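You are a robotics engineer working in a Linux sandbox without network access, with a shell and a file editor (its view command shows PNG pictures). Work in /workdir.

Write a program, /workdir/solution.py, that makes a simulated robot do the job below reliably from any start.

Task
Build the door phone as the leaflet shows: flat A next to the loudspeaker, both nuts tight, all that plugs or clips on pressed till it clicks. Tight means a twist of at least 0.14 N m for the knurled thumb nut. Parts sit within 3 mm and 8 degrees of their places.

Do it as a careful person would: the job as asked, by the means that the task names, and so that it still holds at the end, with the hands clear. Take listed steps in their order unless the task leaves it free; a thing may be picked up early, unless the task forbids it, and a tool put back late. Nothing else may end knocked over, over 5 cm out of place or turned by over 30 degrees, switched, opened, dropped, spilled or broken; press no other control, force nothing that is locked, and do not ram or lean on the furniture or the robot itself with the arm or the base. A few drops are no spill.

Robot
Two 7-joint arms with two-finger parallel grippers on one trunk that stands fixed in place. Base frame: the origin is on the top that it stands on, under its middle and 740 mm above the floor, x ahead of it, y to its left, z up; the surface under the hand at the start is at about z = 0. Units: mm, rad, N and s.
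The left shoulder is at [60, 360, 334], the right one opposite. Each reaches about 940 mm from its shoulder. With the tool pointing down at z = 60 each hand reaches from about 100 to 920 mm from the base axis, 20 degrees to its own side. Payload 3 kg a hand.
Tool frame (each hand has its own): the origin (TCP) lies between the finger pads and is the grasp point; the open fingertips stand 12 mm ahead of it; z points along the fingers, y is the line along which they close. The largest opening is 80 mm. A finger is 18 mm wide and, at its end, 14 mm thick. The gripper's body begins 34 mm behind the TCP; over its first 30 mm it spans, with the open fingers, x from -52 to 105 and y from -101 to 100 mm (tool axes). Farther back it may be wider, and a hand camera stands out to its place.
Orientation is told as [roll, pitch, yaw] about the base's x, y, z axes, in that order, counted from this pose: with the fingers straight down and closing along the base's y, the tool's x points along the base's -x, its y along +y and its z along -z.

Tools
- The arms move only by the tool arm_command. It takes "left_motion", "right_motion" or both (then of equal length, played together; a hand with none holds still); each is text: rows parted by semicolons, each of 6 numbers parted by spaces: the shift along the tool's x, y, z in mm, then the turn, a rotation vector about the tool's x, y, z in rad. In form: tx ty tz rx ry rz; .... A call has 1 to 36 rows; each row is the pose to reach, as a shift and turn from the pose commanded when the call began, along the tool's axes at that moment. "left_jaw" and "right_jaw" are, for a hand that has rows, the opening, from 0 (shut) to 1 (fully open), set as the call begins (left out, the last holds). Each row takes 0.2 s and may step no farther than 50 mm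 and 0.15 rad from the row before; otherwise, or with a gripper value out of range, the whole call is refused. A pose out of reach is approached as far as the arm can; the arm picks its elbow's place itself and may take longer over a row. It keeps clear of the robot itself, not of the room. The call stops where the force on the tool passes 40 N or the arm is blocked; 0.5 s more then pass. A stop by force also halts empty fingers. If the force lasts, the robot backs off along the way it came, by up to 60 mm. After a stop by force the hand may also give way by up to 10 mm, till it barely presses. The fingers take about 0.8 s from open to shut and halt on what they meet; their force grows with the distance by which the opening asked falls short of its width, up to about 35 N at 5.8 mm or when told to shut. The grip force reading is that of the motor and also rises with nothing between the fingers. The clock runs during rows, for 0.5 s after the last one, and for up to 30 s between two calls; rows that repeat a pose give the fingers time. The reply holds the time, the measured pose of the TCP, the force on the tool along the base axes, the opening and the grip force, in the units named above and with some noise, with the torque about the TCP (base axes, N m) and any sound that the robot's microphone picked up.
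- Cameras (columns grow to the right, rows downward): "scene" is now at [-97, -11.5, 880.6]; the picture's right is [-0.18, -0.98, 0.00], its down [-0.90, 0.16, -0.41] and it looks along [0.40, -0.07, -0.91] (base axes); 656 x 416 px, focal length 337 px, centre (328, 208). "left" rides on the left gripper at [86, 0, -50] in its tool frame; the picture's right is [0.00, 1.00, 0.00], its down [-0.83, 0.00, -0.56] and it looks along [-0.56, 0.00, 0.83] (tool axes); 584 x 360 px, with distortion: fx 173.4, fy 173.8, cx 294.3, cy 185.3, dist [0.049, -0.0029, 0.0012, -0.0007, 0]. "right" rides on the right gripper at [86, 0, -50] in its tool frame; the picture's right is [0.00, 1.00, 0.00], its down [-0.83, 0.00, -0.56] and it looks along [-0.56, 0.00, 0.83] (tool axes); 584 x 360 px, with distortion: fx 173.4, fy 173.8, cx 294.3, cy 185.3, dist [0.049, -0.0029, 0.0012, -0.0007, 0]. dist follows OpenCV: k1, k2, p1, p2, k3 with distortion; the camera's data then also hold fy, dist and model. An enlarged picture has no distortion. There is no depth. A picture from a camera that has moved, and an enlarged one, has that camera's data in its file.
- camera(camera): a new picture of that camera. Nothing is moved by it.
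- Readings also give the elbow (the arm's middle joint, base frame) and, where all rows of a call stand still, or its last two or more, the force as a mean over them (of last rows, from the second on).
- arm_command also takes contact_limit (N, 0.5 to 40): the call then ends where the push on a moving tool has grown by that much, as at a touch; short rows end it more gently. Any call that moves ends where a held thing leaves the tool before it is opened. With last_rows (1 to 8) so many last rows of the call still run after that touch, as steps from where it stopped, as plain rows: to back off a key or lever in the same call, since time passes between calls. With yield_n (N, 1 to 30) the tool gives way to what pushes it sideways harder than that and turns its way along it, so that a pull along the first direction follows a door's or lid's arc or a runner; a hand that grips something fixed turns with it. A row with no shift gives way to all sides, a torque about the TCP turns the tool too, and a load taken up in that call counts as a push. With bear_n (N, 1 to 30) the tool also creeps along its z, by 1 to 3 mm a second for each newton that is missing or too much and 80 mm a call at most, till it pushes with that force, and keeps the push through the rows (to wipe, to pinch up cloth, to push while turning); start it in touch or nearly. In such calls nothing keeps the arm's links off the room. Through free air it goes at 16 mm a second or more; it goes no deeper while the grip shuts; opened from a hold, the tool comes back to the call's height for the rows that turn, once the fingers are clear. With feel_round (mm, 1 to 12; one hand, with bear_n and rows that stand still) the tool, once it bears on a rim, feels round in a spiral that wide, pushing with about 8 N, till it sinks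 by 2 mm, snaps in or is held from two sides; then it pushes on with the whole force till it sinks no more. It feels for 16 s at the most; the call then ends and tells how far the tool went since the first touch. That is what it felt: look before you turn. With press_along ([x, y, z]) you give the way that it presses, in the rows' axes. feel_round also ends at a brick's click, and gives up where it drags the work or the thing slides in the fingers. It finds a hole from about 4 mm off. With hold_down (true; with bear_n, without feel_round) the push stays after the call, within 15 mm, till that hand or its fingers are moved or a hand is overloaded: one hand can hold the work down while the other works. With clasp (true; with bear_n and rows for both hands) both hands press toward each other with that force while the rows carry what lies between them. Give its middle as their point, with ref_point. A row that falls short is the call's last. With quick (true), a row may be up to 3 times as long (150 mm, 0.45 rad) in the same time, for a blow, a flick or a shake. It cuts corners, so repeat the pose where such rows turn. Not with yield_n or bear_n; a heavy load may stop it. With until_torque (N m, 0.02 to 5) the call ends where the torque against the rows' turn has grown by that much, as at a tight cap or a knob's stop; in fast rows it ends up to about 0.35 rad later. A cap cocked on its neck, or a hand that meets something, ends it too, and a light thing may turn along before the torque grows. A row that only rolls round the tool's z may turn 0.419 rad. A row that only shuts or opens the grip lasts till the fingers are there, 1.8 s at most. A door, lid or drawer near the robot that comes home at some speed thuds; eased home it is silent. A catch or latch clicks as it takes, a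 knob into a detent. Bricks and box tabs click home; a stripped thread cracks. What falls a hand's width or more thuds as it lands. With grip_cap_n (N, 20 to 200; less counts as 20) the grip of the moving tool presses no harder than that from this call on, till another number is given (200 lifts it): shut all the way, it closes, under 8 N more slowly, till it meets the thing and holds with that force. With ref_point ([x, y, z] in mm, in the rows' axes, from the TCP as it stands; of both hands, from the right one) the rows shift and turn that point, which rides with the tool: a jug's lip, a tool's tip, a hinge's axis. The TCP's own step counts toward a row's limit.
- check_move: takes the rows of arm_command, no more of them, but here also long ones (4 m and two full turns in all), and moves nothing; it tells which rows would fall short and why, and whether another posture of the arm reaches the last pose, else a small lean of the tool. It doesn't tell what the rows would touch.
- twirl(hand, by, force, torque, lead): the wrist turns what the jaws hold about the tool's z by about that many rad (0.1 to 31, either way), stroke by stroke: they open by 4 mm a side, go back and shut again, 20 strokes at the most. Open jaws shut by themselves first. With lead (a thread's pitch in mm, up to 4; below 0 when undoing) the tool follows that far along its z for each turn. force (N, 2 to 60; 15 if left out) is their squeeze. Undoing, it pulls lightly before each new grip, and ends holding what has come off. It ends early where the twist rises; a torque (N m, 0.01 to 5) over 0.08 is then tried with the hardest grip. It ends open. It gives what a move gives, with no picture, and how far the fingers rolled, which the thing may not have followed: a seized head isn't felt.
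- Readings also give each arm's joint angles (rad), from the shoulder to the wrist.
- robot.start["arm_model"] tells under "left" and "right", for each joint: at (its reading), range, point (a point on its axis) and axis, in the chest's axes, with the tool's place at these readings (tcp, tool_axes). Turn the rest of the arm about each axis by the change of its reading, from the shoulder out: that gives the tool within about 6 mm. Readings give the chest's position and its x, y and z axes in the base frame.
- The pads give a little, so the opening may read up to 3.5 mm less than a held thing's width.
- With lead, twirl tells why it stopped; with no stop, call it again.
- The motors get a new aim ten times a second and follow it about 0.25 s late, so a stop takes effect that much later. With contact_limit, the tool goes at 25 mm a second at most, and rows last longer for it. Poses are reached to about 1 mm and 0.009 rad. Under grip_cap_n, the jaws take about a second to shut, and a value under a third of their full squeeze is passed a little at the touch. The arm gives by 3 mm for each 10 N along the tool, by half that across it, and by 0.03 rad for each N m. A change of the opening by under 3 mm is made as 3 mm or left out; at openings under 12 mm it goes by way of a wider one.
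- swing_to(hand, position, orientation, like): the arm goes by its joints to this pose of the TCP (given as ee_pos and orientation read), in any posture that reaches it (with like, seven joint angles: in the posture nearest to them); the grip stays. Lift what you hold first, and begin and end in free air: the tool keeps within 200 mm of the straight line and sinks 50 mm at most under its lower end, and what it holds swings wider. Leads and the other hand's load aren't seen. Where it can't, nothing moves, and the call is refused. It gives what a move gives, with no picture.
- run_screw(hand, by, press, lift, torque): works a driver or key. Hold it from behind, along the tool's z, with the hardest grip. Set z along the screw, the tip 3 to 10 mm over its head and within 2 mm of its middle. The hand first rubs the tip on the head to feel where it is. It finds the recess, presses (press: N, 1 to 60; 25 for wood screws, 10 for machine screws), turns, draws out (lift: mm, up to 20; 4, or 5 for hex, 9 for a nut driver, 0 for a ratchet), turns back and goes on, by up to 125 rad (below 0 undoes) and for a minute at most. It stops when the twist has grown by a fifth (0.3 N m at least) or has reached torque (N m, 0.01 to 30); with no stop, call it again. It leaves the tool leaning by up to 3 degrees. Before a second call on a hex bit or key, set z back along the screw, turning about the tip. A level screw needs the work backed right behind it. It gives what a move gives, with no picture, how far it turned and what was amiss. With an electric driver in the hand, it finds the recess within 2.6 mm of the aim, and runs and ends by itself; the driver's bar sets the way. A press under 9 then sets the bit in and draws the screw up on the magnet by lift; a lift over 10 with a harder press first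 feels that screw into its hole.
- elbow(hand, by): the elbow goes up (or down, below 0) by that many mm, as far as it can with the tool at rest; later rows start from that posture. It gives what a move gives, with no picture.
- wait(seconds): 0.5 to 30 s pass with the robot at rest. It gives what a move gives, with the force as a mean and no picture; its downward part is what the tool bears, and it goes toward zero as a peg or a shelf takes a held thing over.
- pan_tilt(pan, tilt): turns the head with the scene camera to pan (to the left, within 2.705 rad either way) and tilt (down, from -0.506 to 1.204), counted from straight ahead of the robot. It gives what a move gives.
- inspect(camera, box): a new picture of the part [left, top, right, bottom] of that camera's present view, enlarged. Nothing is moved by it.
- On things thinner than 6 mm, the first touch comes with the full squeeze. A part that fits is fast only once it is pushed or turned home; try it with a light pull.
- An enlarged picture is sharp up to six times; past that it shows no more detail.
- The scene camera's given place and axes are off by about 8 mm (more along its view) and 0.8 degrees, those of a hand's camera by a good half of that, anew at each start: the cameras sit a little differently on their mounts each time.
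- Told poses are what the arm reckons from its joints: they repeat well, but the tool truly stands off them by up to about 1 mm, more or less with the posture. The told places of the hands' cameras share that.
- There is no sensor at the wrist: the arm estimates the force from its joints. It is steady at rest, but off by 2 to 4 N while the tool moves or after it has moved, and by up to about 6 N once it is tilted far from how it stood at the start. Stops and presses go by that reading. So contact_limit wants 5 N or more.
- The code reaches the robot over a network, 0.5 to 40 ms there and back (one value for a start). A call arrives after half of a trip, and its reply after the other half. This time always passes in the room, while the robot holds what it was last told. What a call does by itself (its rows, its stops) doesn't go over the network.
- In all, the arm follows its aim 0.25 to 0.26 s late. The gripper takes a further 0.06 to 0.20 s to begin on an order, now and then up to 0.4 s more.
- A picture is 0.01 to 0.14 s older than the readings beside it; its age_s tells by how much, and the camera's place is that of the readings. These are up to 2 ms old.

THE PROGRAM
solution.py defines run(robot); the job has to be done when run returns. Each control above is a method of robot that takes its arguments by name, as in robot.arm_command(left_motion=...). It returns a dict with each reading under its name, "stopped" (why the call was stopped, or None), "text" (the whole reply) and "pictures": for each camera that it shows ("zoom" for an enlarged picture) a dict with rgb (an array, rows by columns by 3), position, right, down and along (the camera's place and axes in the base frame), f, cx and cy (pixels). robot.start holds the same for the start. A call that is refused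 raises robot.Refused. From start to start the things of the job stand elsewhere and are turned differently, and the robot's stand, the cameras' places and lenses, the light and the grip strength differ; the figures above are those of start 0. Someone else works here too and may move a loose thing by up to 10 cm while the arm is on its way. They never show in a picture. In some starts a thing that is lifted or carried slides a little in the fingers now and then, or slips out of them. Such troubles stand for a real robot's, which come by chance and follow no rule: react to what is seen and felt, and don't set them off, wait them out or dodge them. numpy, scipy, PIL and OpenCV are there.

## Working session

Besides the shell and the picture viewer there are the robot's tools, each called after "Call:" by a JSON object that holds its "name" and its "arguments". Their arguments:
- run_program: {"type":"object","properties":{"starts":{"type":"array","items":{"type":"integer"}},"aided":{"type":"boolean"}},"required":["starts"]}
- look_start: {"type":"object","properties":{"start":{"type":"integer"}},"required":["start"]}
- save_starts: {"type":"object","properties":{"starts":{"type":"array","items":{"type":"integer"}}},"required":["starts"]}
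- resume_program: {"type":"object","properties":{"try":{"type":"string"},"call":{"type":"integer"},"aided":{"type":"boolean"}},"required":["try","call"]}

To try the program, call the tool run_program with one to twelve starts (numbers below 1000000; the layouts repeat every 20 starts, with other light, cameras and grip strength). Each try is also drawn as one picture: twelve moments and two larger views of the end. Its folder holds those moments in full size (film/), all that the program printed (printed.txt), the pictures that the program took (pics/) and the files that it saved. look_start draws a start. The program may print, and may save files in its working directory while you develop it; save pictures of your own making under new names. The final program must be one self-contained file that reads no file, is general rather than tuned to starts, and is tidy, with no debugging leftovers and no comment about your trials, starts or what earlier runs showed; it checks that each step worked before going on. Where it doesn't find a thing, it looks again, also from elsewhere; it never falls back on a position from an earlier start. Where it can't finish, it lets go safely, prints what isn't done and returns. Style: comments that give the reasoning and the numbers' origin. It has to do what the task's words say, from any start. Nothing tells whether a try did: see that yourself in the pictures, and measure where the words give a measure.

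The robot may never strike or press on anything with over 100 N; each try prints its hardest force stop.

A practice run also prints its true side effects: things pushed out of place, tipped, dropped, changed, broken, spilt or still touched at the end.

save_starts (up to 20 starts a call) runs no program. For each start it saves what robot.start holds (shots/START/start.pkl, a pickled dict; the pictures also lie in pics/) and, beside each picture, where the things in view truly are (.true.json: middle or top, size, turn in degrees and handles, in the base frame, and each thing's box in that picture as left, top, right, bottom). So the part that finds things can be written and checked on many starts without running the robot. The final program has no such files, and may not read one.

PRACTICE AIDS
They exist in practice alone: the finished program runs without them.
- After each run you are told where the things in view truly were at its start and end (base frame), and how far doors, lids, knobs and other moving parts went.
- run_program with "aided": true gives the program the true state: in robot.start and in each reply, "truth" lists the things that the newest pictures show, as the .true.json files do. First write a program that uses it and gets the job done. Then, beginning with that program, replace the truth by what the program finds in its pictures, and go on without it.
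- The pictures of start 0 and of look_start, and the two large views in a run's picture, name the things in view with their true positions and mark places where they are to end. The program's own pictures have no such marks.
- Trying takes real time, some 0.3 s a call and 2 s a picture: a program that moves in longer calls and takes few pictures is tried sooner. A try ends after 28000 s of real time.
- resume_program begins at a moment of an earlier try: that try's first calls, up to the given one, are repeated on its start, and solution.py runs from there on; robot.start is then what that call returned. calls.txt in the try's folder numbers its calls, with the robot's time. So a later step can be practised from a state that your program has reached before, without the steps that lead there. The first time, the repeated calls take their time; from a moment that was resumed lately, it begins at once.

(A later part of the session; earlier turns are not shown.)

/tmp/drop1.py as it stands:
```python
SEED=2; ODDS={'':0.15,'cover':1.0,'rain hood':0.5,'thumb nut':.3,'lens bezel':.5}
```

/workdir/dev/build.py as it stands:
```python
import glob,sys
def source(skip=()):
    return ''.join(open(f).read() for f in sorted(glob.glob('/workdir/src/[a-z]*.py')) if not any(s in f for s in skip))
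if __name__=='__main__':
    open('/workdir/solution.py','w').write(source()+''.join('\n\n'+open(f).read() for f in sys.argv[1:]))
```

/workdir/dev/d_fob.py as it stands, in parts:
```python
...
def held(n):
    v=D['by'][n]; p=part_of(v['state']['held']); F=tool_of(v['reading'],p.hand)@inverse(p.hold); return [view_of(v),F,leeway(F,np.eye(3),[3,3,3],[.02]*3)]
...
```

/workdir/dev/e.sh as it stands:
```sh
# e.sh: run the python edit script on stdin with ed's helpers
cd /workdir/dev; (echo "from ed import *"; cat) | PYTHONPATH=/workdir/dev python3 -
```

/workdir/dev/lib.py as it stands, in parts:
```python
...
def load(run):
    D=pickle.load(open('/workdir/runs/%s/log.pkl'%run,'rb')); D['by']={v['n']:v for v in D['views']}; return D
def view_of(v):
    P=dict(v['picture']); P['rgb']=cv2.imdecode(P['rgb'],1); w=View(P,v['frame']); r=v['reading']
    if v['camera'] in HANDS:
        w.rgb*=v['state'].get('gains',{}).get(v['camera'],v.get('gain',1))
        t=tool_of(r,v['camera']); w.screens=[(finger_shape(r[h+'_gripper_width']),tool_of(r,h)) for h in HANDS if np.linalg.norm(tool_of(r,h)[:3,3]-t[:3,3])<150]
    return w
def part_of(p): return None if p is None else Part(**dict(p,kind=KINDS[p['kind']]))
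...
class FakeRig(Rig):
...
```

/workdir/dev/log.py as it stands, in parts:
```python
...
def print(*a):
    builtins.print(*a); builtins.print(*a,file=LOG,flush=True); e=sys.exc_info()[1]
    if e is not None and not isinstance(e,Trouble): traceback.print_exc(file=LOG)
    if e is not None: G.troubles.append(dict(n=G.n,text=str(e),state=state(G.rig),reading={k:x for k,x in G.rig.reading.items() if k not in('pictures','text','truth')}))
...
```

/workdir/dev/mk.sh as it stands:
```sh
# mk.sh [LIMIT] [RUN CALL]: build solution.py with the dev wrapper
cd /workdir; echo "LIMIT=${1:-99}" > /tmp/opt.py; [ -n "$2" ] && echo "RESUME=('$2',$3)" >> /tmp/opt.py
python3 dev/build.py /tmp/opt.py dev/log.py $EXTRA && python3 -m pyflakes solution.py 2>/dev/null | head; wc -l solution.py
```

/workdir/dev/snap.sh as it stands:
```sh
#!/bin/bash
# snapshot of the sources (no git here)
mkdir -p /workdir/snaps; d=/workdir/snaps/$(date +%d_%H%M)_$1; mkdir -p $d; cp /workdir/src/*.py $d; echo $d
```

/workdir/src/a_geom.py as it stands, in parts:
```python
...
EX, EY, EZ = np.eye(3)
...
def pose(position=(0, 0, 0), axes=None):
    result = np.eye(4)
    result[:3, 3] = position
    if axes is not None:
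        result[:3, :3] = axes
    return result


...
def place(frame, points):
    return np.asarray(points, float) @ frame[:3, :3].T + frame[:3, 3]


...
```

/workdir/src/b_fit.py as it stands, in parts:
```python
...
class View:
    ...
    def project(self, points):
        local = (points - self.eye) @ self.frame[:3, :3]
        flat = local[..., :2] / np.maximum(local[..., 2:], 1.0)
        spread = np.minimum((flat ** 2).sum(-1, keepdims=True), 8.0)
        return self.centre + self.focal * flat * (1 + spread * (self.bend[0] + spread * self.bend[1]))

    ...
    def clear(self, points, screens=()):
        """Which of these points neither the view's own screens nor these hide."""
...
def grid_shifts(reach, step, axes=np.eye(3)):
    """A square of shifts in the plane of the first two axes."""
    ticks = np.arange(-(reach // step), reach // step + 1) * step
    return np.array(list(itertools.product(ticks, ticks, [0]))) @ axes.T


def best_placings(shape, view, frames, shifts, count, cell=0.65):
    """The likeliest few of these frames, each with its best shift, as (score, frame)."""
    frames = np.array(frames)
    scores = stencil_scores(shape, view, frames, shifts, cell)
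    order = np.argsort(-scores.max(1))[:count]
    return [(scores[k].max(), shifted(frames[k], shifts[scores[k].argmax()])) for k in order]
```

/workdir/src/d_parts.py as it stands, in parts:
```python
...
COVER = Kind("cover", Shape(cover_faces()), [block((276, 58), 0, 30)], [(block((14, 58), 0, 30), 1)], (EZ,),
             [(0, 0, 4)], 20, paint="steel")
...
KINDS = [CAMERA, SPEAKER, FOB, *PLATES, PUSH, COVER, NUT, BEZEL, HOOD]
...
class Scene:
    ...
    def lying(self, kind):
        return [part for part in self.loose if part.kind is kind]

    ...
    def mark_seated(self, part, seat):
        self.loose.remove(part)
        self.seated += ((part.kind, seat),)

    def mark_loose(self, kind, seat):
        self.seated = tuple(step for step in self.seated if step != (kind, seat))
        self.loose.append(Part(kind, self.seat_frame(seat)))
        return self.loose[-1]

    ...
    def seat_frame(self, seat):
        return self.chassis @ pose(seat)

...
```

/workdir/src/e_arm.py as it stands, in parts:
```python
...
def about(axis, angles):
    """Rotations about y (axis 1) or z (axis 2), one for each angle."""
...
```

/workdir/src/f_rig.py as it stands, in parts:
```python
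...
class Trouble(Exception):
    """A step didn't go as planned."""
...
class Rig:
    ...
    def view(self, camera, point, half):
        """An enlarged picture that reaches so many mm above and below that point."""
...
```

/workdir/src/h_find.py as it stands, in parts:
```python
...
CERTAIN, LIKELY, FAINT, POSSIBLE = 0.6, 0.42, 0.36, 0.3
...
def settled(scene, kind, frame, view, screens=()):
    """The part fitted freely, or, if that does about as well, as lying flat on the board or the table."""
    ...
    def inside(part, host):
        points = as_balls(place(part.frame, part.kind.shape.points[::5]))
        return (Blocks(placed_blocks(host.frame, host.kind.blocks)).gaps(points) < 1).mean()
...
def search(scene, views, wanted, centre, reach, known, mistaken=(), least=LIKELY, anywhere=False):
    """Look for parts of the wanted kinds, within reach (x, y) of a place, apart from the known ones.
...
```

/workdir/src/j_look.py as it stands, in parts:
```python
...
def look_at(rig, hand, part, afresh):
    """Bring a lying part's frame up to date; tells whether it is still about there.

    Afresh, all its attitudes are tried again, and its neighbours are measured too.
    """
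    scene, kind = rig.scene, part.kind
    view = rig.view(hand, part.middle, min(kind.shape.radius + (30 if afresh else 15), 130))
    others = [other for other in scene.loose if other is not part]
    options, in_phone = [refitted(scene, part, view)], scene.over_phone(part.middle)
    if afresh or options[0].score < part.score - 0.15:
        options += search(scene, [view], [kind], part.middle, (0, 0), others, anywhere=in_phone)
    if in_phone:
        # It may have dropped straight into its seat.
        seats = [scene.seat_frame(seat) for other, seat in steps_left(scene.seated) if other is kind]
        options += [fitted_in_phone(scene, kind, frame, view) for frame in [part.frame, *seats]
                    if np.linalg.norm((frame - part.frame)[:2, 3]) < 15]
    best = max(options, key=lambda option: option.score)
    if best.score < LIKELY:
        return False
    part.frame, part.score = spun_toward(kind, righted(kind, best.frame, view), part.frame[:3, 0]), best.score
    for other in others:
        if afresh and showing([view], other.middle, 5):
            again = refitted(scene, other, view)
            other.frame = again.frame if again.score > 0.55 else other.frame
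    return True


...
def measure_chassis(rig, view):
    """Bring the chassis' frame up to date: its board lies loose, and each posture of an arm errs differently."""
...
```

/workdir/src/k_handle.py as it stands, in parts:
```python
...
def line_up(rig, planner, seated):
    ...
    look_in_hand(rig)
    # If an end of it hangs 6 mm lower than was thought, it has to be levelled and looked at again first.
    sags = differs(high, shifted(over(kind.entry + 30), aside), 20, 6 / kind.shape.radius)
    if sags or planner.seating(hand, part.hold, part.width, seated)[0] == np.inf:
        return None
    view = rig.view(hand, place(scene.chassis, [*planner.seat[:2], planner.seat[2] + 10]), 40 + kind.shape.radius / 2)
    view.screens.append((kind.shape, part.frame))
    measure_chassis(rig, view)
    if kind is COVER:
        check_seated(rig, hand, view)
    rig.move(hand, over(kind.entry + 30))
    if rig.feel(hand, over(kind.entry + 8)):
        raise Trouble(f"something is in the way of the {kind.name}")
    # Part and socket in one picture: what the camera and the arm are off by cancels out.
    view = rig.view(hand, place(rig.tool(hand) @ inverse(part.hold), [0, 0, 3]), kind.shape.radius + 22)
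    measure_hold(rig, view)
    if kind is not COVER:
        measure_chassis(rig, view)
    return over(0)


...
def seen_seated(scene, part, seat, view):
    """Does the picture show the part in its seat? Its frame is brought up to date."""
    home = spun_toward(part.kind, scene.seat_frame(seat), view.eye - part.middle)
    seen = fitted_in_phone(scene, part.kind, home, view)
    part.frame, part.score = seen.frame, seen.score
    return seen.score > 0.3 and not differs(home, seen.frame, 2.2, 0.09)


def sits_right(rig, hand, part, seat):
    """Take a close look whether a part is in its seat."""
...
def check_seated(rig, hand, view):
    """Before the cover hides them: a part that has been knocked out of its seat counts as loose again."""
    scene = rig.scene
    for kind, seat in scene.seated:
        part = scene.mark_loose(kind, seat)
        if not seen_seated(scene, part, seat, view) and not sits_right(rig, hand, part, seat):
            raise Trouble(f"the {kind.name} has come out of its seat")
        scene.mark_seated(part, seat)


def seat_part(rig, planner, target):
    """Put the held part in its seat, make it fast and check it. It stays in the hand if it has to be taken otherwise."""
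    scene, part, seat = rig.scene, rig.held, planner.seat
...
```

View /workdir/v/a.png

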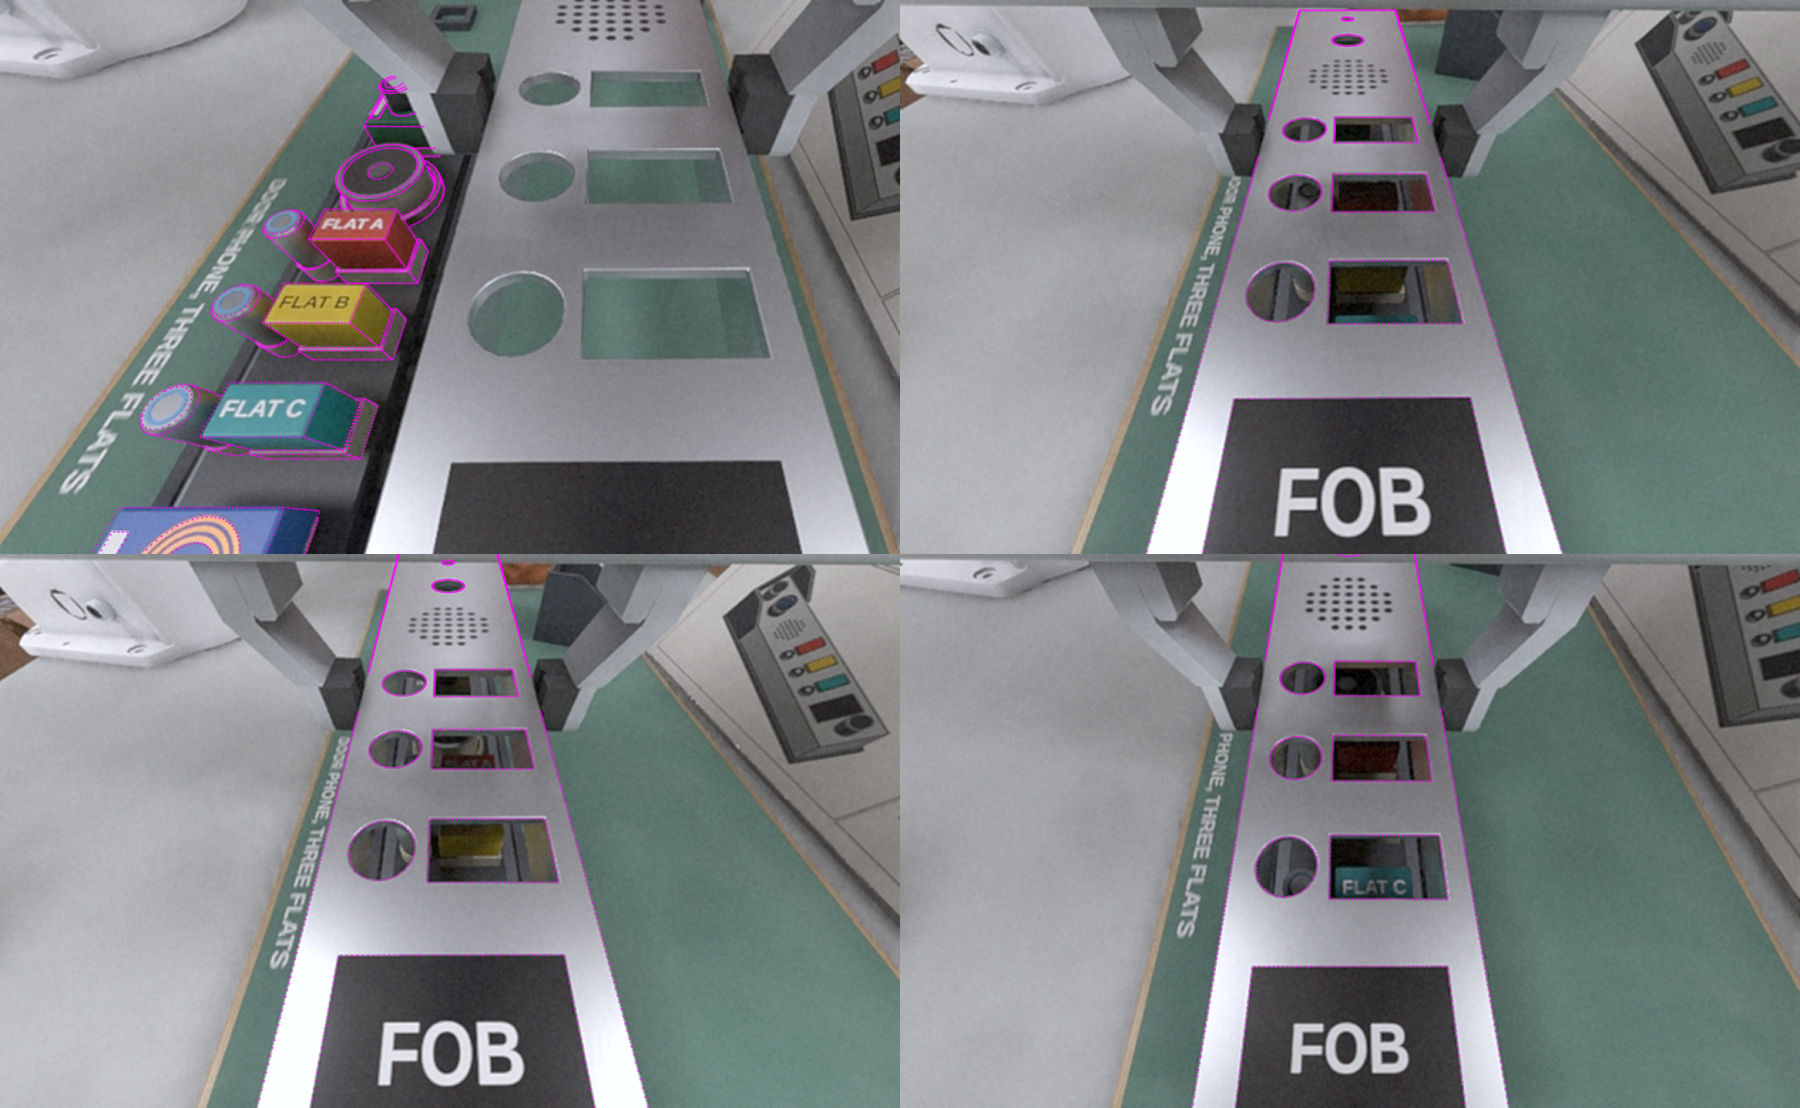

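```bash
cd /workdir; for r in 040_start102 040_start108 040_start109 043_start111 043_start112 043_start113 043_start115 043_start117 043_start118; do echo $r; awk '/seat_part cover/,/SITS/' runs/$r/log.txt | cut -c1-190 | head -24; done
```

```text
040_start102
 426  602 == seat_part cover (1012s)
 429  604 hold 0.86 change [-0.27 -0.16  0.13 -0.   -0.    0.  ] err[ 0.4  0.5 -0.9] tilt 0/0 yaw -89/-90
 430  604 chassis [ 291.06 -119.72    9.29] change [-0.15  0.54 -0.13] 0.54/1128
 433  609 hold 0.86 change [-0.53  0.24  0.15  0.   -0.    0.  ] err[ 1.2  0.8 -0.5] tilt 0/0 yaw -89/-90
 439  618 pressed 12.0 F [-3.8  6.3 13.5] left -1.0
 440  619 inserted True [ 0.32 -0.43 -0.97] miss [-0.1  0. ] [ 0.  -0.6] [-0.1  0.2] [ 0.3 -0. ]
 443  622 chassis [ 291.11 -120.5     8.01] change [ 0.78  0.05 -1.28] 0.94/719
 443  622 SITS True 0.78 [ 0.02 -0.02 -0.01] err[ 1.1  0.6 -1. ] tilt 0/0 yaw -89/-90
040_start108
 465  669 == seat_part cover (1083s)
 468  671 hold 0.90 change [-0.51 -0.17 -0.01  0.    0.    0.  ] err[ 0.   0.3 -0. ] tilt 0/0 yaw -89/-90
 469  671 chassis [341.28 -69.92   9.39] change [-0.52 -0.04  0.33] 0.68/1352
 473  677 hold 0.92 change [-0.09 -0.07  0.22  0.   -0.   -0.  ] err[ 0.5  0.1 -0.4] tilt 0/1 yaw -90/-90
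 476  681 > arm_c l [341.8 -70.2  52.3] F [ 0.6 -2.6 -1.5] stopped in row 8 (left hand): TOUCH, as far along as the tool got
 482  689 pressed 12.0 F [-2.3  2.6 11. ] left -0.9
 482  689 pressed 12.0 F [-2.3  2.6 11. ] left -0.9
 483  691 inserted True [-0.13  0.05 -0.84] miss [ 0.3 -0.2] [-0.3 -0. ] [-0.4  0.3] [ 0.4 -0.7]
 486  694 chassis [341.3  -69.75   8.86] change [-0.17  0.02 -0.53] 0.97/749
 486  694 SITS True 0.81 [0.05 0.02 0.01] err[ 0.3  0.3 -0.1] tilt 0/0 yaw -90/-90
040_start109
 445  614 == seat_part cover (1015s)
 447  616 hold 0.89 change [ 0.05 -0.15  0.33 -0.    0.    0.  ] err[-0.1 -0.9 -0.8] tilt 0/0 yaw -89/-90
 448  616 chassis [340.48  79.93   9.26] change [-0.17 -0.71 -0.28] 0.75/1403
 451  621 hold 0.92 change [-0.16  0.37 -0.03  0.    0.   -0.  ] err[ 0.8 -0.9 -0.4] tilt 0/0 yaw -89/-90
 456  628 pressed 12.0 F [-2.7 -1.7 10.2] left -0.7
 457  629 inserted True [ 0.56 -0.17 -0.65] miss [-0.1  0.1] [0.1 0.3] [-0.   0.3] [0.4 0.1]
 460  632 chassis [340.61  79.24   8.77] change [ 0.69  0.13 -0.49] 0.96/765
 460  632 SITS True 0.83 [-0.    0.06  0.04] err[-0.4 -0.8 -0.2] tilt 0/0 yaw -89/-90
043_start111
 468  625 == seat_part cover (941s)
 470  626 hold 0.91 change [-0.03  0.11  0.19 -0.    0.    0.  ] err[-0.3 -0.8 -0.3] tilt 0/0 yaw -89/-90
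 471  626 chassis [340.93  79.19   9.34] change [ 0.64 -0.64 -0.  ] 0.74/1343
 475  632 hold 0.89 change [ 0.1   0.23  0.43 -0.    0.    0.  ] err[-0.1 -0.3 -0.4] tilt 0/0 yaw -89/-90
 481  640 pressed 12.0 F [-3.1 -4.4 11.3] left -0.5
 482  641 inserted True [ 0.3   0.71 -0.47] miss [-0.2 -0.3] [-0.4  0.5] [ 0.5 -0.5] [0.1 0.5]
 485  644 chassis [341.3   79.65   8.36] change [-0.45  0.38 -0.99] 0.95/753
 485  644 SITS True 0.82 [-0.01  0.14  0.03] err[ 0.3 -0.4 -0.6] tilt 0/0 yaw -90/-90
043_start112
 440  583 == seat_part cover (909s)
 442  584 hold 0.90 change [ 0.3  -0.08 -0.17 -0.    0.    0.  ] err[-0.1 -0.9 -0.3] tilt 0/1 yaw -89/-90
 443  584 chassis [340.65  80.77   9.13] change [ 0.37 -0.09  0.35] 0.70/1227
 447  590 hold 0.90 change [-0.27 -0.27  0.03 -0.   -0.    0.  ] err[-0.4 -0.2 -0.2] tilt 0/0 yaw -89/-90
 452  597 pressed 12.0 F [-2.2 -2.  10.7] left -0.6
 453  598 inserted True [ 0.07 -0.19 -0.62] miss [-0.9  0.8] [ 0.8 -0.4] [-0.7  0. ] [-0.   0.1]
 456  602 chassis [340.99  81.03   8.51] change [-0.26  0.33 -0.63] 0.95/743
 456  602 SITS True 0.82 [-0.01  0.18  0.05] err[ 0.  -0.  -0.4] tilt 0/0 yaw -90/-90
043_start113
 452  615 == seat_part cover (927s)
 455  617 hold 0.85 change [ 0.27 -0.17 -0.28  0.   -0.    0.  ] err[ 1.2  0.6 -0.7] tilt 0/0 yaw -89/-90
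 456  617 chassis [292.03  31.38   8.96] change [0.03 1.02 0.2 ] 0.72/1269
 460  623 hold 0.87 change [-0.22 -0.26 -0.31  0.    0.    0.  ] err[ 1.1  1.1 -0.9] tilt 0/0 yaw -89/-90
 463  627 > arm_c r [291.9  30.9  50. ] F [-1.2 -0.4 -1.2] stopped in row 8 (right hand): TOUCH, as far along as the tool got
 466  630 pressed 12.0 F [-2.1 -1.2 12.1] left 3.4
 468  636 > arm_c r [291.6  32.   43.6] F [0.5 0.2 1.1] the right tool went since the first touch: [-0.4, 1.0, -5.0] / stopped in row 4 (right hand): it sank and bears again, or is held from
 470  639 pressed 12.0 F [ 0.6 -2.1 10.3] left -1.2
 471  640 inserted True [-0.15  0.79 -1.2 ] miss [ 0.3 -0.5] [-0.  -0.4] [-0.1  0.5] [ 0.2 -0.4]
 474  642 chassis [292.21  32.     8.03] change [-0.62  0.18 -0.93] 0.95/756
 474  642 SITS True 0.83 [-0.01  0.13  0.03] err[ 1.2  1.  -0.9] tilt 0/0 yaw -89/-90
043_start115
 482  655 == seat_part cover (1011s)
 485  657 hold 0.93 change [ 0.34 -0.33 -0.07  0.    0.    0.  ] err[ 1.4  0.8 -0.2] tilt 0/1 yaw -89/-90
 486  657 chassis [291.88  30.8    8.69] change [ 0.66  0.62 -0.13] 0.67/1295
 490  662 hold 0.89 change [-0.18  0.22 -0.12 -0.    0.    0.  ] err[ 0.7  1.2 -1. ] tilt 0/0 yaw -89/-90
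 493  667 > arm_c r [291.4  31.3  45.2] F [-1.8  1.1  0. ] stopped in row 8 (right hand): TOUCH, as far along as the tool got
 495  670 pressed 12.0 F [-4.5  0.1 11.7] left -0.4
 496  671 inserted True [ 0.36 -0.26 -0.1 ] miss [-0.5  0.3] [-0.1 -1. ] [-0.2  0.1] [0.2 0. ]
 499  674 chassis [292.16  30.95   8.66] change [-0.15  0.28 -0.04] 0.96/751
 499  674 SITS True 0.84 [-0.02  0.21  0.04] err[ 1.2  0.9 -0.3] tilt 0/0 yaw -89/-90
043_start117
 448  579 == seat_part cover (881s)
 451  580 hold 0.85 change [-0.13 -0.06 -0.15  0.    0.   -0.  ] err[ 0.2 -0.2 -1.1] tilt 0/1 yaw -90/-90
 452  580 chassis [340.82  80.29   8.85] change [ 1.06 -0.23 -0.62] 0.66/1378
 456  586 hold 0.88 change [-0.21  0.39  0.43  0.   -0.    0.  ] err[ 0.3 -0.3 -0.9] tilt 0/0 yaw -90/-90
 462  594 pressed 12.0 F [-4.9 -1.4 12.9] left -0.3
 463  596 inserted True [ 0.45 -0.14 -0.18] miss [0.1 0.2] [-0. -0.] [-0.1 -0. ] [0.3 0.4]
 466  599 chassis [341.2   80.1    8.65] change [ 0.19  0.39 -0.2 ] 0.96/739
 466  599 SITS True 0.82 [-0.01  0.02  0.02] err[ 0.2  0.1 -0.3] tilt 0/0 yaw -90/-90
043_start118
 410  551 == seat_part cover (856s)
 412  552 hold 0.84 change [-0.02 -0.09  0.11 -0.   -0.    0.  ] err[ 1.   0.4 -0.2] tilt 0/0 yaw -90/-90
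 413  552 chassis [341.51  30.17   9.09] change [ 0.64 -0.35 -0.48] 0.67/1286
 416  557 hold 0.85 change [-0.18 -0.37  0.07  0.    0.    0.  ] err[ 0.6 -0.3 -0.6] tilt 0/1 yaw -90/-90
 421  563 pressed 12.0 F [-2.1 -0.9 11.6] left -0.8
 422  565 inserted True [ 0.02  0.   -0.76] miss [0.5 0.4] [-0.8 -0.4] [0.4 0.3] [-0.2  0.1]
 425  567 chassis [341.87  30.19   8.38] change [-0.02  0.37 -0.71] 0.96/753
 425  567 SITS True 0.83 [-0.    0.14  0.04] err[ 0.9  0.2 -0.6] tilt 0/0 yaw -90/-90
```

```bash
cd /workdir/dev && cat > t47.py <<'EOF'
from lib import *
import os
for d in sorted(glob.glob('/workdir/runs/04[0-9]_start*'))+sorted(glob.glob('/workdir/runs/03[78]_start*')):
    r=os.path.basename(d)
    if not os.path.exists(d+'/log.pkl'): continue
    D=load(r)
    for v in D['views']:
        if abs(v['half']-110.9)<.1 and v['state']['held']:
            w=view_of(v); held=part_of(v['state']['held']); w.screens.append((COVER.shape,held.frame))
            rig=FakeRig(v['state'],v['reading']); measure_chassis(rig,w); sc=rig.scene; o=[]
            for kind,seat in sc.seated:
                part=sc.mark_loose(kind,seat); P=place(part.frame,kind.shape.points)
                s=(w.inside(w.project(P))&w.clear(P)).mean(); ok=seen_seated(sc,part,seat,w); sc.mark_seated(part,seat)
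                o.append('%3d:%2d%s'%(s*100,part.score*100,' ' if ok else '!'))
            print(r[:3],r[9:].ljust(3),v['n'],*o,flush=True)
EOF
OPENBLAS_NUM_THREADS=1 python3 t47.py
```

```text
040 102 430  39:62   96:74   49:53   86:64   86:69   77:69  100:43  100:41  100:44 
040 106 491  34:65  100:80   22:70  100:74  100:81   85:75  100:43  100:45  100:54 
040 108 469  33:80  100:81   42:64  100:78  100:83   83:75  100:55  100:52  100:54 
040 109 448  51:71  100:84   46:64  100:73  100:83  100:81  100:63  100:61  100:68 
040 110 440  53:67  100:83   38:59  100:78  100:78  100:76  100:60  100:55  100:61 
043 111 471  45:67  100:84   36:64  100:75  100:81  100:72  100:68  100:56  100:67 
043 112 443  24:67  100:81   32:64  100:74  100:76  100:76  100:64  100:57  100:61 
043 113 456  19:74   96:84   35:68  100:76  100:79  100:77  100:67  100:57  100:64 
043 114 460  35:70  100:84   31:65  100:75  100:76  100:75  100:66  100:64  100:65 
043 114 484 100:72  100:78    7:34  100:64   51:69    0:-10!   6:71  100:46  100:50 
043 115 486  21:78   97:84   33:70  100:78  100:83  100:78  100:62  100:56  100:61 
043 116 575  35:73  100:75   29:62  100:73  100:77  100:72  100:57  100:53  100:63 
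043 117 452  66:58  100:77   37:62  100:70  100:79  100:76  100:64  100:50  100:54 
043 118 413  19:75   97:83   38:62  100:78  100:82  100:76  100:67  100:51  100:59 
044 120 449  19:60  100:80   14:73   96:73   95:83   56:68  100:49  100:46  100:49 
044 123 550  46:69  100:80   31:69  100:76  100:83   78:76  100:51  100:49  100:49 
044 124 409  35:64  100:79   37:67  100:73  100:81   89:76  100:50  100:45  100:49 
044 124 467  39:67   95:79   30:75   81:73   81:81   62:70  100:49  100:43  100:57 
044 125 499  48:68  100:83   40:61  100:77  100:82  100:79  100:54  100:56  100:65 
044 126 611  58:67  100:80   45:64  100:78  100:81  100:81  100:61  100:56  100:66 
037 44  440  54:59  100:80   42:62  100:75  100:80  100:81  100:57  100:54  100:63 
037 46  513  45:65  100:80   58:62  100:73  100:79   95:74  100:48  100:49  100:59 
037 49  438  50:75  100:82   40:61  100:80  100:84  100:80  100:67  100:62  100:67 
037 50  421  47:61  100:75   47:63  100:72  100:80   91:73  100:44  100:46  100:56 
037 51  447  52:68  100:76   38:59  100:71  100:77  100:73  100:50  100:49  100:56 
037 52  454  41:75  100:85   41:62  100:75  100:78  100:77  100:61  100:59  100:66 
037 53  459  47:72  100:83   37:60  100:75  100:82  100:77  100:56  100:56  100:58 
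038 45  431  46:59  100:72   55:59  100:69  100:77   92:71  100:44  100:40  100:52 
038 48  473  31:75  100:80   25:74  100:75  100:85   77:80  100:56  100:50  100:51 
038 54  461  48:76  100:83   39:76  100:76  100:84  100:80  100:70  100:60  100:64 
038 55  446  40:71  100:81   35:73  100:74  100:84   85:78  100:51  100:53  100:57 
038 56  544  47:67  100:79   61:61  100:68  100:79   97:78  100:48  100:55  100:54 
038 57  469  39:74  100:81   44:65  100:75  100:80  100:79  100:62  100:53  100:65 
038 58  415  75:61  100:83   43:56  100:68  100:81  100:82  100:62  100:56  100:65 
038 59  444  59:67  100:84   38:61  100:77  100:83  100:78  100:64  100:59  100:66 
```

```bash
cd /workdir && bash dev/e.sh <<'EOF'
sub('src/k_handle.py',('''    for kind, seat in scene.seated:
        part = scene.mark_loose(kind, seat)
        if not seen_seated(scene, part, seat, view) and not sits_right(rig, hand, part, seat):
            raise Trouble(f"the {kind.name} has come out of its seat")
        scene.mark_seated(part, seat)
''','''    for kind, seat in scene.seated:
        points = place(scene.seat_frame(seat), kind.shape.points)
        # It takes about a sixth of a part's edges to judge it by.
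        if (view.inside(view.project(points)) & view.clear(points)).mean() > 0.15:
            part = scene.mark_loose(kind, seat)
            if not seen_seated(scene, part, seat, view) and not sits_right(rig, hand, part, seat):
                raise Trouble(f"the {kind.name} has come out of its seat")
            scene.mark_seated(part, seat)
'''))
sub('src/j_look.py',('''        options += search(scene, [view], [kind], part.middle, (0, 0), others, anywhere=in_phone)
''','''        # The cover's windows repeat every 32 mm, so it could pass for lying still when it has slid by as much.
        reach = 75 * (kind is COVER)
        options += search(scene, [view], [kind], part.middle, (reach, reach), others, anywhere=in_phone)
'''))
EOF
cat dev/t41.py; cd dev; OPENBLAS_NUM_THREADS=1 timeout 500 python3 t41.py 043_start111 2>&1 | tail -40
```

```text
# replay close looks of runs with the present code: t41.py RUN n...  (or 'all')
from lib import *
import lib as L
run=sys.argv[1]; D=load(run); import re
log={int(l.split()[0]):l for l in open('/workdir/runs/%s/log.txt'%run) if re.match(r'\s*\d+\s+\d+ look ',l)}
ns=[int(x) for x in sys.argv[2:]] or sorted(log)
for n in ns:
    v=D['by'][n]; w=view_of(v); rig=FakeRig(v['state'],v['reading']); rig.view=lambda *a:w
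    part=min(rig.scene.loose,key=lambda p:np.linalg.norm(p.middle-v['point'])); t=time.time()
    r=look_at(rig,v['camera'],part,log[n].split()[4]=='True')
    nm={'name plate A':'red','name plate B':'yellow','name plate C':'teal'}.get(part.kind.name,part.kind.name); c=[x for x in v['truth'] if nm in x['name']]
    x=min(c,key=lambda x:np.linalg.norm(part.middle-x['centre'])) if c else None
    print(n,part.kind.name,r,'%.2f'%part.score,x and (part.middle-x['centre']).round(1),'tilt %d/%s'%(np.degrees(np.arccos(np.clip(part.frame[2,2],-1,1))),x and x['tilt']),'%.1fs'%(time.time()-t),'| was',*log[n].split()[5:7],flush=True)
60 camera module True 0.66 [ 1.  -0.  -0.2] tilt 0/0 0.4s | was True 0.66
63 camera module True 0.63 [ 0.7 -0.1 -0.3] tilt 0/0 0.1s | was True 0.64
94 loudspeaker True 0.73 [ 0.3 -0.   0.2] tilt 0/0 0.3s | was True 0.72
96 loudspeaker True 0.71 [ 0.  -0.5  0.5] tilt 0/0 0.1s | was True 0.71
127 fob reader True 0.76 [1.1 0.2 0.7] tilt 10/10 0.4s | was True 0.77
130 fob reader True 0.72 [ 1.1 -0.1  0.7] tilt 10/10 0.2s | was True 0.72
162 name plate A True 0.79 [-0.5 -0.  -0.5] tilt 0/0 0.3s | was True 0.79
167 name plate A True 0.74 [-0.6 -1.1 -0.6] tilt 0/0 0.4s | was True 0.74
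169 name plate A True 0.71 [-0.9 -0.4 -0.6] tilt 0/0 0.1s | was True 0.71
215 name plate B True 0.74 [-0.7 -0.5 -0.7] tilt 0/0 0.2s | was True 0.74
218 name plate B True 0.74 [-0.7 -0.4 -0.7] tilt 0/0 0.1s | was True 0.75
248 name plate C True 0.69 [-1.   0.2 -0.6] tilt 0/0 0.3s | was True 0.70
251 name plate C True 0.70 [-0.8 -0.2 -0.4] tilt 0/0 0.1s | was True 0.71
279 bell push True 0.53 [-0.5 -0.6 -0.5] tilt 89/90 0.6s | was True 0.53
284 bell push True 0.61 [-0.3 -0.4 -0.5] tilt 89/90 0.2s | was True 0.61
287 bell push True 0.62 [-0.5  0.2 -0.3] tilt 89/90 0.1s | was True 0.62
305 bell push True 0.54 [-0.6 -0.  -0.5] tilt 89/90 0.3s | was True 0.54
308 bell push True 0.56 [-1.  -0.2 -0.4] tilt 89/90 0.1s | was True 0.56
353 bell push True 0.56 [-0.7 -0.2 -0.4] tilt 89/90 0.3s | was True 0.56
355 bell push True 0.59 [-0.6 -0.3 -0.4] tilt 89/90 0.1s | was True 0.59
401 bell push True 0.62 [-0.5 -0.3 -0.5] tilt 90/90 0.2s | was True 0.62
414 bell push True 0.60 [-1.2  0.2 -0.5] tilt 90/90 0.2s | was True 0.60
416 bell push True 0.57 [-1.2  0.3 -0.4] tilt 90/90 0.0s | was True 0.57
460 cover True 0.69 [ 0.3 -0.3 -0.2] tilt 0/0 1.2s | was True 0.70
462 cover True 0.68 [ 0.4 -0.2 -0.2] tilt 0/0 0.2s | was True 0.68
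489 thumb nut True 0.73 [ 0.3  0.5 -0.3] tilt 0/0 0.2s | was True 0.72
492 thumb nut True 0.69 [ 0.4  0.4 -0.2] tilt 0/0 0.1s | was True 0.68
530 thumb nut True 0.72 [-0.4 -0.2 -0.3] tilt 0/0 0.3s | was True 0.72
532 thumb nut True 0.73 [-0.6 -0.  -0.4] tilt 0/0 0.1s | was True 0.73
570 lens bezel True 0.68 [-0.3  0.4  0.4] tilt 0/0 0.2s | was True 0.70
572 lens bezel True 0.66 [0.5 0.7 0.6] tilt 0/0 0.1s | was True 0.66
601 rain hood True 0.65 [0.9 0.1 0.4] tilt 0/0 0.4s | was True 0.65
604 rain hood True 0.69 [ 1.1 -0.1 -0.1] tilt 0/0 0.1s | was True 0.70
```

```bash
cd /workdir && bash dev/e.sh <<'EOF'
sub('src/j_look.py',('options[0].score < part.score - 0.15','options[0].score < part.score - 0.08'))
EOF
cd dev; cat > t48.py <<'EOF'
from lib import *
for run,ns in (('043_start111',(460,462)),('043_start117',None),('043_start113',None)):
    D=load(run)
    vs=[v for v in D['views'] if v['half']==130 and not v['state']['held'] and any(KINDS[p['kind']] is COVER and np.linalg.norm(part_of(p).middle-v['point'])<1 for p in v['state']['loose'])]
    for k,v in enumerate(vs[:2]):
        o=[]
        for sh in (-64,-32,0,32,64):
            w=view_of(v); rig=FakeRig(v['state'],v['reading']); rig.view=lambda *a:w
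            part=rig.scene.lying(COVER)[0]; F=part.frame; part.frame=F@pose([sh,0,0])
            r=look_at(rig,v['camera'],part,k==0); o.append('%s %.2f %.1f'%(r,part.score,np.linalg.norm((part.frame-F)[:3,3])))
        print(run,v['n'],*o,sep=' | ')
EOF
OPENBLAS_NUM_THREADS=1 python3 t48.py
```

```text
043_start111 | 460 | True 0.69 0.6 | True 0.69 0.6 | True 0.69 0.6 | True 0.69 0.6 | True 0.69 0.6
043_start111 | 462 | True 0.56 32.1 | True 0.68 0.2 | True 0.68 0.2 | True 0.68 0.2 | True 0.68 0.2
043_start117 | 440 | True 0.70 1.6 | True 0.70 1.6 | True 0.70 1.6 | True 0.70 1.6 | True 0.70 1.6
043_start117 | 442 | True 0.68 0.6 | True 0.55 32.1 | True 0.68 0.6 | True 0.68 0.6 | True 0.68 0.6
043_start113 | 444 | True 0.72 2.1 | True 0.72 2.1 | True 0.72 2.1 | True 0.72 2.1 | True 0.72 2.1
043_start113 | 446 | True 0.70 0.2 | True 0.70 0.2 | True 0.70 0.2 | True 0.70 0.2 | True 0.70 0.2
```

```bash
cd /workdir && bash dev/e.sh <<'EOF'
sub('src/j_look.py',('options[0].score < part.score - 0.08','options[0].score < part.score - 0.15'),
('''        # The cover's windows repeat every 32 mm, so it could pass for lying still when it has slid by as much.
        reach = 75 * (kind is COVER)
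        options += search(scene, [view], [kind], part.middle, (reach, reach), others, anywhere=in_phone)
''','''        options += search(scene, [view], [kind], part.middle, (0, 0), others, anywhere=in_phone)
'''),
('''    best = max(options, key=lambda option: option.score)
    if best.score < LIKELY:
''','''    if kind is COVER:
        # Its windows repeat every 32 mm, so it also fits fairly well one or two windows off.
        options += [settled(scene, kind, option.frame @ pose(x * EX), view)
                    for option in options for x in (-64, -32, 32, 64)]
    best = max(options, key=lambda option: option.score)
    if best.score < LIKELY:
'''))
EOF
cd dev; sed -i 's/for sh in (-64,-32,0,32,64)/for sh in (-90,-64,-45,-32,-20,0,20,32,45,64,90)/' t48.py; OPENBLAS_NUM_THREADS=1 python3 t48.py
```

```text
043_start111 | 460 | True 0.69 0.6 | True 0.69 0.6 | True 0.69 0.6 | True 0.69 0.6 | True 0.69 0.6 | True 0.69 0.6 | True 0.69 0.6 | True 0.69 0.6 | True 0.49 15.7 | True 0.69 0.6 | True 0.45 48.3
043_start111 | 462 | True 0.68 0.2 | True 0.68 0.2 | True 0.68 0.2 | True 0.68 0.2 | True 0.51 15.9 | True 0.68 0.2 | True 0.47 42.1 | True 0.68 0.2 | True 0.47 0.2 | True 0.68 0.2 | False 0.70 90.0
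043_start117 | 440 | True 0.48 14.3 | True 0.70 1.6 | True 0.70 1.6 | True 0.70 1.6 | True 0.70 1.6 | True 0.70 1.6 | True 0.70 1.6 | True 0.70 1.6 | True 0.70 1.6 | True 0.70 1.6 | False 0.81 90.0
043_start117 | 442 | True 0.42 57.8 | True 0.68 0.6 | True 0.68 0.6 | True 0.68 0.6 | True 0.68 0.6 | True 0.68 0.6 | True 0.68 0.6 | True 0.68 0.6 | True 0.50 15.9 | True 0.68 0.6 | False 0.70 90.0
043_start113 | 444 | False 0.82 90.0 | True 0.72 2.1 | True 0.72 2.1 | True 0.72 2.1 | True 0.72 2.1 | True 0.72 2.1 | True 0.72 2.1 | True 0.72 2.1 | True 0.72 2.1 | True 0.72 2.1 | False 0.82 90.0
043_start113 | 446 | True 0.70 0.2 | True 0.70 0.2 | True 0.70 0.2 | True 0.70 0.2 | True 0.51 16.0 | True 0.70 0.2 | True 0.70 0.2 | True 0.70 0.2 | True 0.70 0.2 | True 0.70 0.2 | False 0.72 90.0
```

```bash
cd /workdir && bash dev/e.sh <<'EOF'
sub('src/j_look.py',('''    if kind is COVER:
        # Its windows repeat every 32 mm, so it also fits fairly well one or two windows off.
        options += [settled(scene, kind, option.frame @ pose(x * EX), view)
                    for option in options for x in (-64, -32, 32, 64)]
''','''    if kind is COVER:
        # Its long sides and its row of windows fit fairly well however far it has slid along them.
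        slid = [option.frame @ pose(x * EX) for option in options for x in np.arange(-110, 111)]
        options += [settled(scene, kind, frame, view)
                    for _, frame in best_placings(kind.shape, view, slid, grid_shifts(1, 1), 6)]
'''))
EOF
cd dev; time OPENBLAS_NUM_THREADS=1 python3 t48.py
```

```text
043_start111 | 460 | True 0.69 0.6 | True 0.69 0.6 | True 0.69 0.6 | True 0.69 0.6 | True 0.69 0.6 | True 0.69 0.6 | True 0.69 0.6 | True 0.55 31.8 | True 0.55 31.8 | True 0.69 0.6 | True 0.69 0.6
043_start111 | 462 | True 0.56 32.1 | True 0.56 32.1 | True 0.68 0.2 | True 0.68 0.2 | True 0.68 0.2 | True 0.68 0.2 | True 0.68 0.2 | True 0.68 0.2 | True 0.68 0.2 | True 0.56 32.1 | True 0.68 0.2
043_start117 | 440 | True 0.70 1.6 | True 0.70 1.6 | True 0.70 1.6 | True 0.70 1.6 | True 0.70 1.6 | True 0.70 1.6 | True 0.70 1.6 | True 0.70 1.6 | True 0.70 1.6 | True 0.70 1.6 | True 0.70 1.6
043_start117 | 442 | True 0.55 32.2 | True 0.55 32.2 | True 0.68 0.6 | True 0.68 0.6 | True 0.68 0.6 | True 0.68 0.6 | True 0.68 0.6 | True 0.68 0.6 | True 0.68 0.6 | True 0.47 32.2 | True 0.68 0.6
043_start113 | 444 | True 0.72 2.1 | True 0.72 2.1 | True 0.72 2.1 | True 0.72 2.1 | True 0.72 2.1 | True 0.72 2.1 | True 0.72 2.1 | True 0.72 2.1 | True 0.72 2.1 | True 0.72 2.1 | True 0.72 2.1
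043_start113 | 446 | True 0.70 0.2 | True 0.70 0.2 | True 0.70 0.2 | True 0.70 0.2 | True 0.70 0.2 | True 0.70 0.2 | True 0.70 0.2 | True 0.70 0.2 | True 0.70 0.2 | True 0.70 0.2 | True 0.70 0.2
real	1m17.863s
user	1m10.961s
sys	0m0.385s
```

```bash
cd /workdir && bash dev/e.sh <<'EOF'
sub('src/j_look.py',('''    if kind is COVER:
        # Its long sides and its row of windows fit fairly well however far it has slid along them.
        slid = [option.frame @ pose(x * EX) for option in options for x in np.arange(-110, 111)]
        options += [settled(scene, kind, frame, view)
                    for _, frame in best_placings(kind.shape, view, slid, grid_shifts(1, 1), 6)]
    best = max(options, key=lambda option: option.score)
''','''    best = max(options, key=lambda option: option.score)
    if kind is COVER and best.score < CERTAIN:
        # Its long sides and its row of windows fit fairly well however far it has slid along them.
        slid = [settled(scene, kind, best.frame @ pose(x * EX), view) for x in range(-110, 111, 4)]
        best = max([best, *slid], key=lambda option: option.score)
'''))
EOF
cd dev; time OPENBLAS_NUM_THREADS=1 python3 t48.py
```

```text
043_start111 | 460 | True 0.69 0.6 | True 0.69 0.6 | True 0.69 0.6 | True 0.69 0.6 | True 0.69 0.6 | True 0.69 0.6 | True 0.69 0.6 | True 0.69 0.6 | True 0.46 32.9 | True 0.69 0.6 | True 0.46 32.9
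043_start111 | 462 | True 0.68 0.2 | True 0.68 0.2 | True 0.68 0.2 | True 0.68 0.2 | True 0.68 0.2 | True 0.68 0.2 | True 0.47 0.2 | True 0.68 0.2 | True 0.47 0.2 | True 0.68 0.2 | True 0.68 0.2
043_start117 | 440 | True 0.70 1.6 | True 0.70 1.6 | True 0.70 1.6 | True 0.70 1.6 | True 0.70 1.6 | True 0.70 1.6 | True 0.70 1.6 | True 0.70 1.6 | True 0.70 1.6 | True 0.70 1.6 | True 0.70 1.6
043_start117 | 442 | True 0.68 0.6 | True 0.68 0.6 | True 0.68 0.6 | True 0.68 0.6 | True 0.68 0.6 | True 0.68 0.6 | True 0.68 0.6 | True 0.68 0.6 | True 0.47 0.6 | True 0.47 0.6 | True 0.68 0.6
043_start113 | 444 | True 0.72 2.1 | True 0.72 2.1 | True 0.72 2.1 | True 0.72 2.1 | True 0.72 2.1 | True 0.72 2.1 | True 0.72 2.1 | True 0.72 2.1 | True 0.72 2.1 | True 0.72 2.1 | True 0.72 2.1
043_start113 | 446 | True 0.70 0.2 | True 0.70 0.2 | True 0.70 0.2 | True 0.70 0.2 | True 0.70 0.2 | True 0.70 0.2 | True 0.70 0.2 | True 0.70 0.2 | True 0.70 0.2 | True 0.70 0.2 | True 0.70 0.2
real	3m5.670s
user	2m53.066s
sys	0m0.246s
```

```bash
cd /workdir && bash dev/e.sh <<'EOF'
sub('src/j_look.py',('''        # Its long sides and its row of windows fit fairly well however far it has slid along them.
        slid = [settled(scene, kind, best.frame @ pose(x * EX), view) for x in range(-110, 111, 4)]
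        best = max([best, *slid], key=lambda option: option.score)
''','''        # Its long sides and its row of windows fit fairly well anywhere along them, even end for end.
        rivals = [settled(scene, kind, best.frame @ pose(x * EX, about(2, yaw)), view)
                  for x in range(-110, 111, 5) for yaw in (0, np.pi)]
        best = max([best, *rivals], key=lambda option: option.score)
'''))
EOF
cd dev; time OPENBLAS_NUM_THREADS=1 python3 t48.py
```

```text
043_start111 | 460 | True 0.69 0.6 | True 0.69 0.6 | True 0.69 0.6 | True 0.69 0.6 | True 0.69 0.6 | True 0.69 0.6 | True 0.69 0.6 | True 0.69 0.6 | True 0.69 0.6 | True 0.69 0.6 | True 0.69 0.6
043_start111 | 462 | True 0.68 0.2 | True 0.68 0.2 | True 0.68 0.2 | True 0.68 0.2 | True 0.68 0.2 | True 0.68 0.2 | True 0.68 0.2 | True 0.68 0.2 | True 0.68 0.2 | True 0.68 0.2 | True 0.68 0.2
043_start117 | 440 | True 0.70 1.6 | True 0.70 1.6 | True 0.70 1.6 | True 0.70 1.6 | True 0.70 1.6 | True 0.70 1.6 | True 0.70 1.6 | True 0.70 1.6 | True 0.70 1.6 | True 0.70 1.6 | True 0.70 1.6
043_start117 | 442 | True 0.68 0.6 | True 0.68 0.6 | True 0.68 0.6 | True 0.68 0.6 | True 0.68 0.6 | True 0.68 0.6 | True 0.68 0.6 | True 0.68 0.6 | True 0.68 0.6 | True 0.68 0.6 | True 0.68 0.6
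043_start113 | 444 | True 0.72 2.1 | True 0.72 2.1 | True 0.72 2.1 | True 0.72 2.1 | True 0.72 2.1 | True 0.72 2.1 | True 0.72 2.1 | True 0.72 2.1 | True 0.72 2.1 | True 0.72 2.1 | True 0.72 2.1
043_start113 | 446 | True 0.70 0.2 | True 0.70 0.2 | True 0.70 0.2 | True 0.70 0.2 | True 0.70 0.2 | True 0.70 0.2 | True 0.70 0.2 | True 0.70 0.2 | True 0.70 0.2 | True 0.70 0.2 | True 0.70 0.2
real	4m24.547s
user	4m7.929s
sys	0m0.306s
```

```bash
cd /workdir && bash dev/snap.sh cover_slide && python3 dev/unused.py; EXTRA="/tmp/drop1.py dev/x_drop.py" bash dev/mk.sh 99
```

```text
/workdir/snaps/03_0536_cover_slide
276 max line 3028 lines
667 """Three walls 3 mm thick; the side walls slope down toward the open end and have a lead-in below."""
799 CAPTION = Shape([(rect(144, 7, DECAL, (0, -70.5)), "white")], 2)  # the line of print on the board
1805 # Nests, sockets and print could pass for the colourless parts; the vivid ones may stand in nests.
1829 LET_GO = 4.0  # mm by which the jaws open to let go; smaller changes aren't made exactly
2234 # The print is light on the dark plates and dark on the yellow one.
2662 # It ends open, unless it holds what has come off.
2774 print(f"Looking again: {trouble}.")
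2863 print(f"{kind.name}: {trouble}")
2889 print(f"Stopped: {trouble}.")
2893 print(f"The hands aren't clear: {trouble}.")
2895 print("Not built in: " + ", ".join(left) + "." if left else "The door phone is built.")
2904 class G: troubles=[]; moves=[]; n=0; views=[]; states={}; truth=[]; t0=time.time(); depth=0; rig=None; picture=None
2907 LOG=open('log.txt','w')
2908 def say(*a): builtins.print('%4d %4.0f'%(G.n,G.rig.reading['time_s']),'  '*G.depth+' '.join(str(x) for x in a),flush=True,file=LOG)
long 2908 131
2909 def print(*a):
2910 builtins.print(*a); builtins.print(*a,file=LOG,flush=True); e=sys.exc_info()[1]
2912 if e is not None: G.troubles.append(dict(n=G.n,text=str(e),state=state(G.rig),reading={k:x for k,x in G.rig.reading.items() if k not in('pictures','te
long 2912 169
long 2918 162
2922 if name!='inspect': G.moves.append((G.n,name,a,{k:x for k,x in self.reading.items() if k not in('pictures','text','truth')}))
long 2922 129
2923 if name=='inspect': G.picture=r['pictures']['zoom']; G.truth=r.get('truth') or []
long 2924 166
long 2927 221
2933 G.views.append(dict(n=G.n,camera=camera,point=point,half=half,picture=P,frame=v.frame,truth=G.truth,reading={k:x for k,x in self.reading.items() if k 
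long 2933 208
long 2939 238
long 2942 184
2946 n={'name plate A':'red','name plate B':'yellow','name plate C':'teal'}.get(p.kind.name,p.kind.name); c=[t for t in G.truth if n in t['name']]
long 2946 145
long 2949 180
long 2959 209
long 2960 174
long 2961 200
2963 wrap('close_on',lambda r,x,rig,part,pick:say('gripped',pick.hand[0],'w%.1f/%d'%(rig.opening(pick.hand),pick.width),'open +%.1f'%(pick.opening-pick.wid
long 2963 252
long 2966 151
long 2967 175
long 2969 245
long 2976 130
2987 D=pickle.load(open('/workdir/runs/%s/log.pkl'%RESUME[0],'rb')); G.n=RESUME[1]
2997 pickle.dump(dict(troubles=G.troubles,moves=G.moves,views=G.views,states=G.states,lenses=G.rig.lenses,told=G.rig.told_mounts),open('log.pkl','wb')); sa
long 2997 276
long 3010 157
long 3015 175
long 3021 178
long 3022 136
3036 solution.py
```

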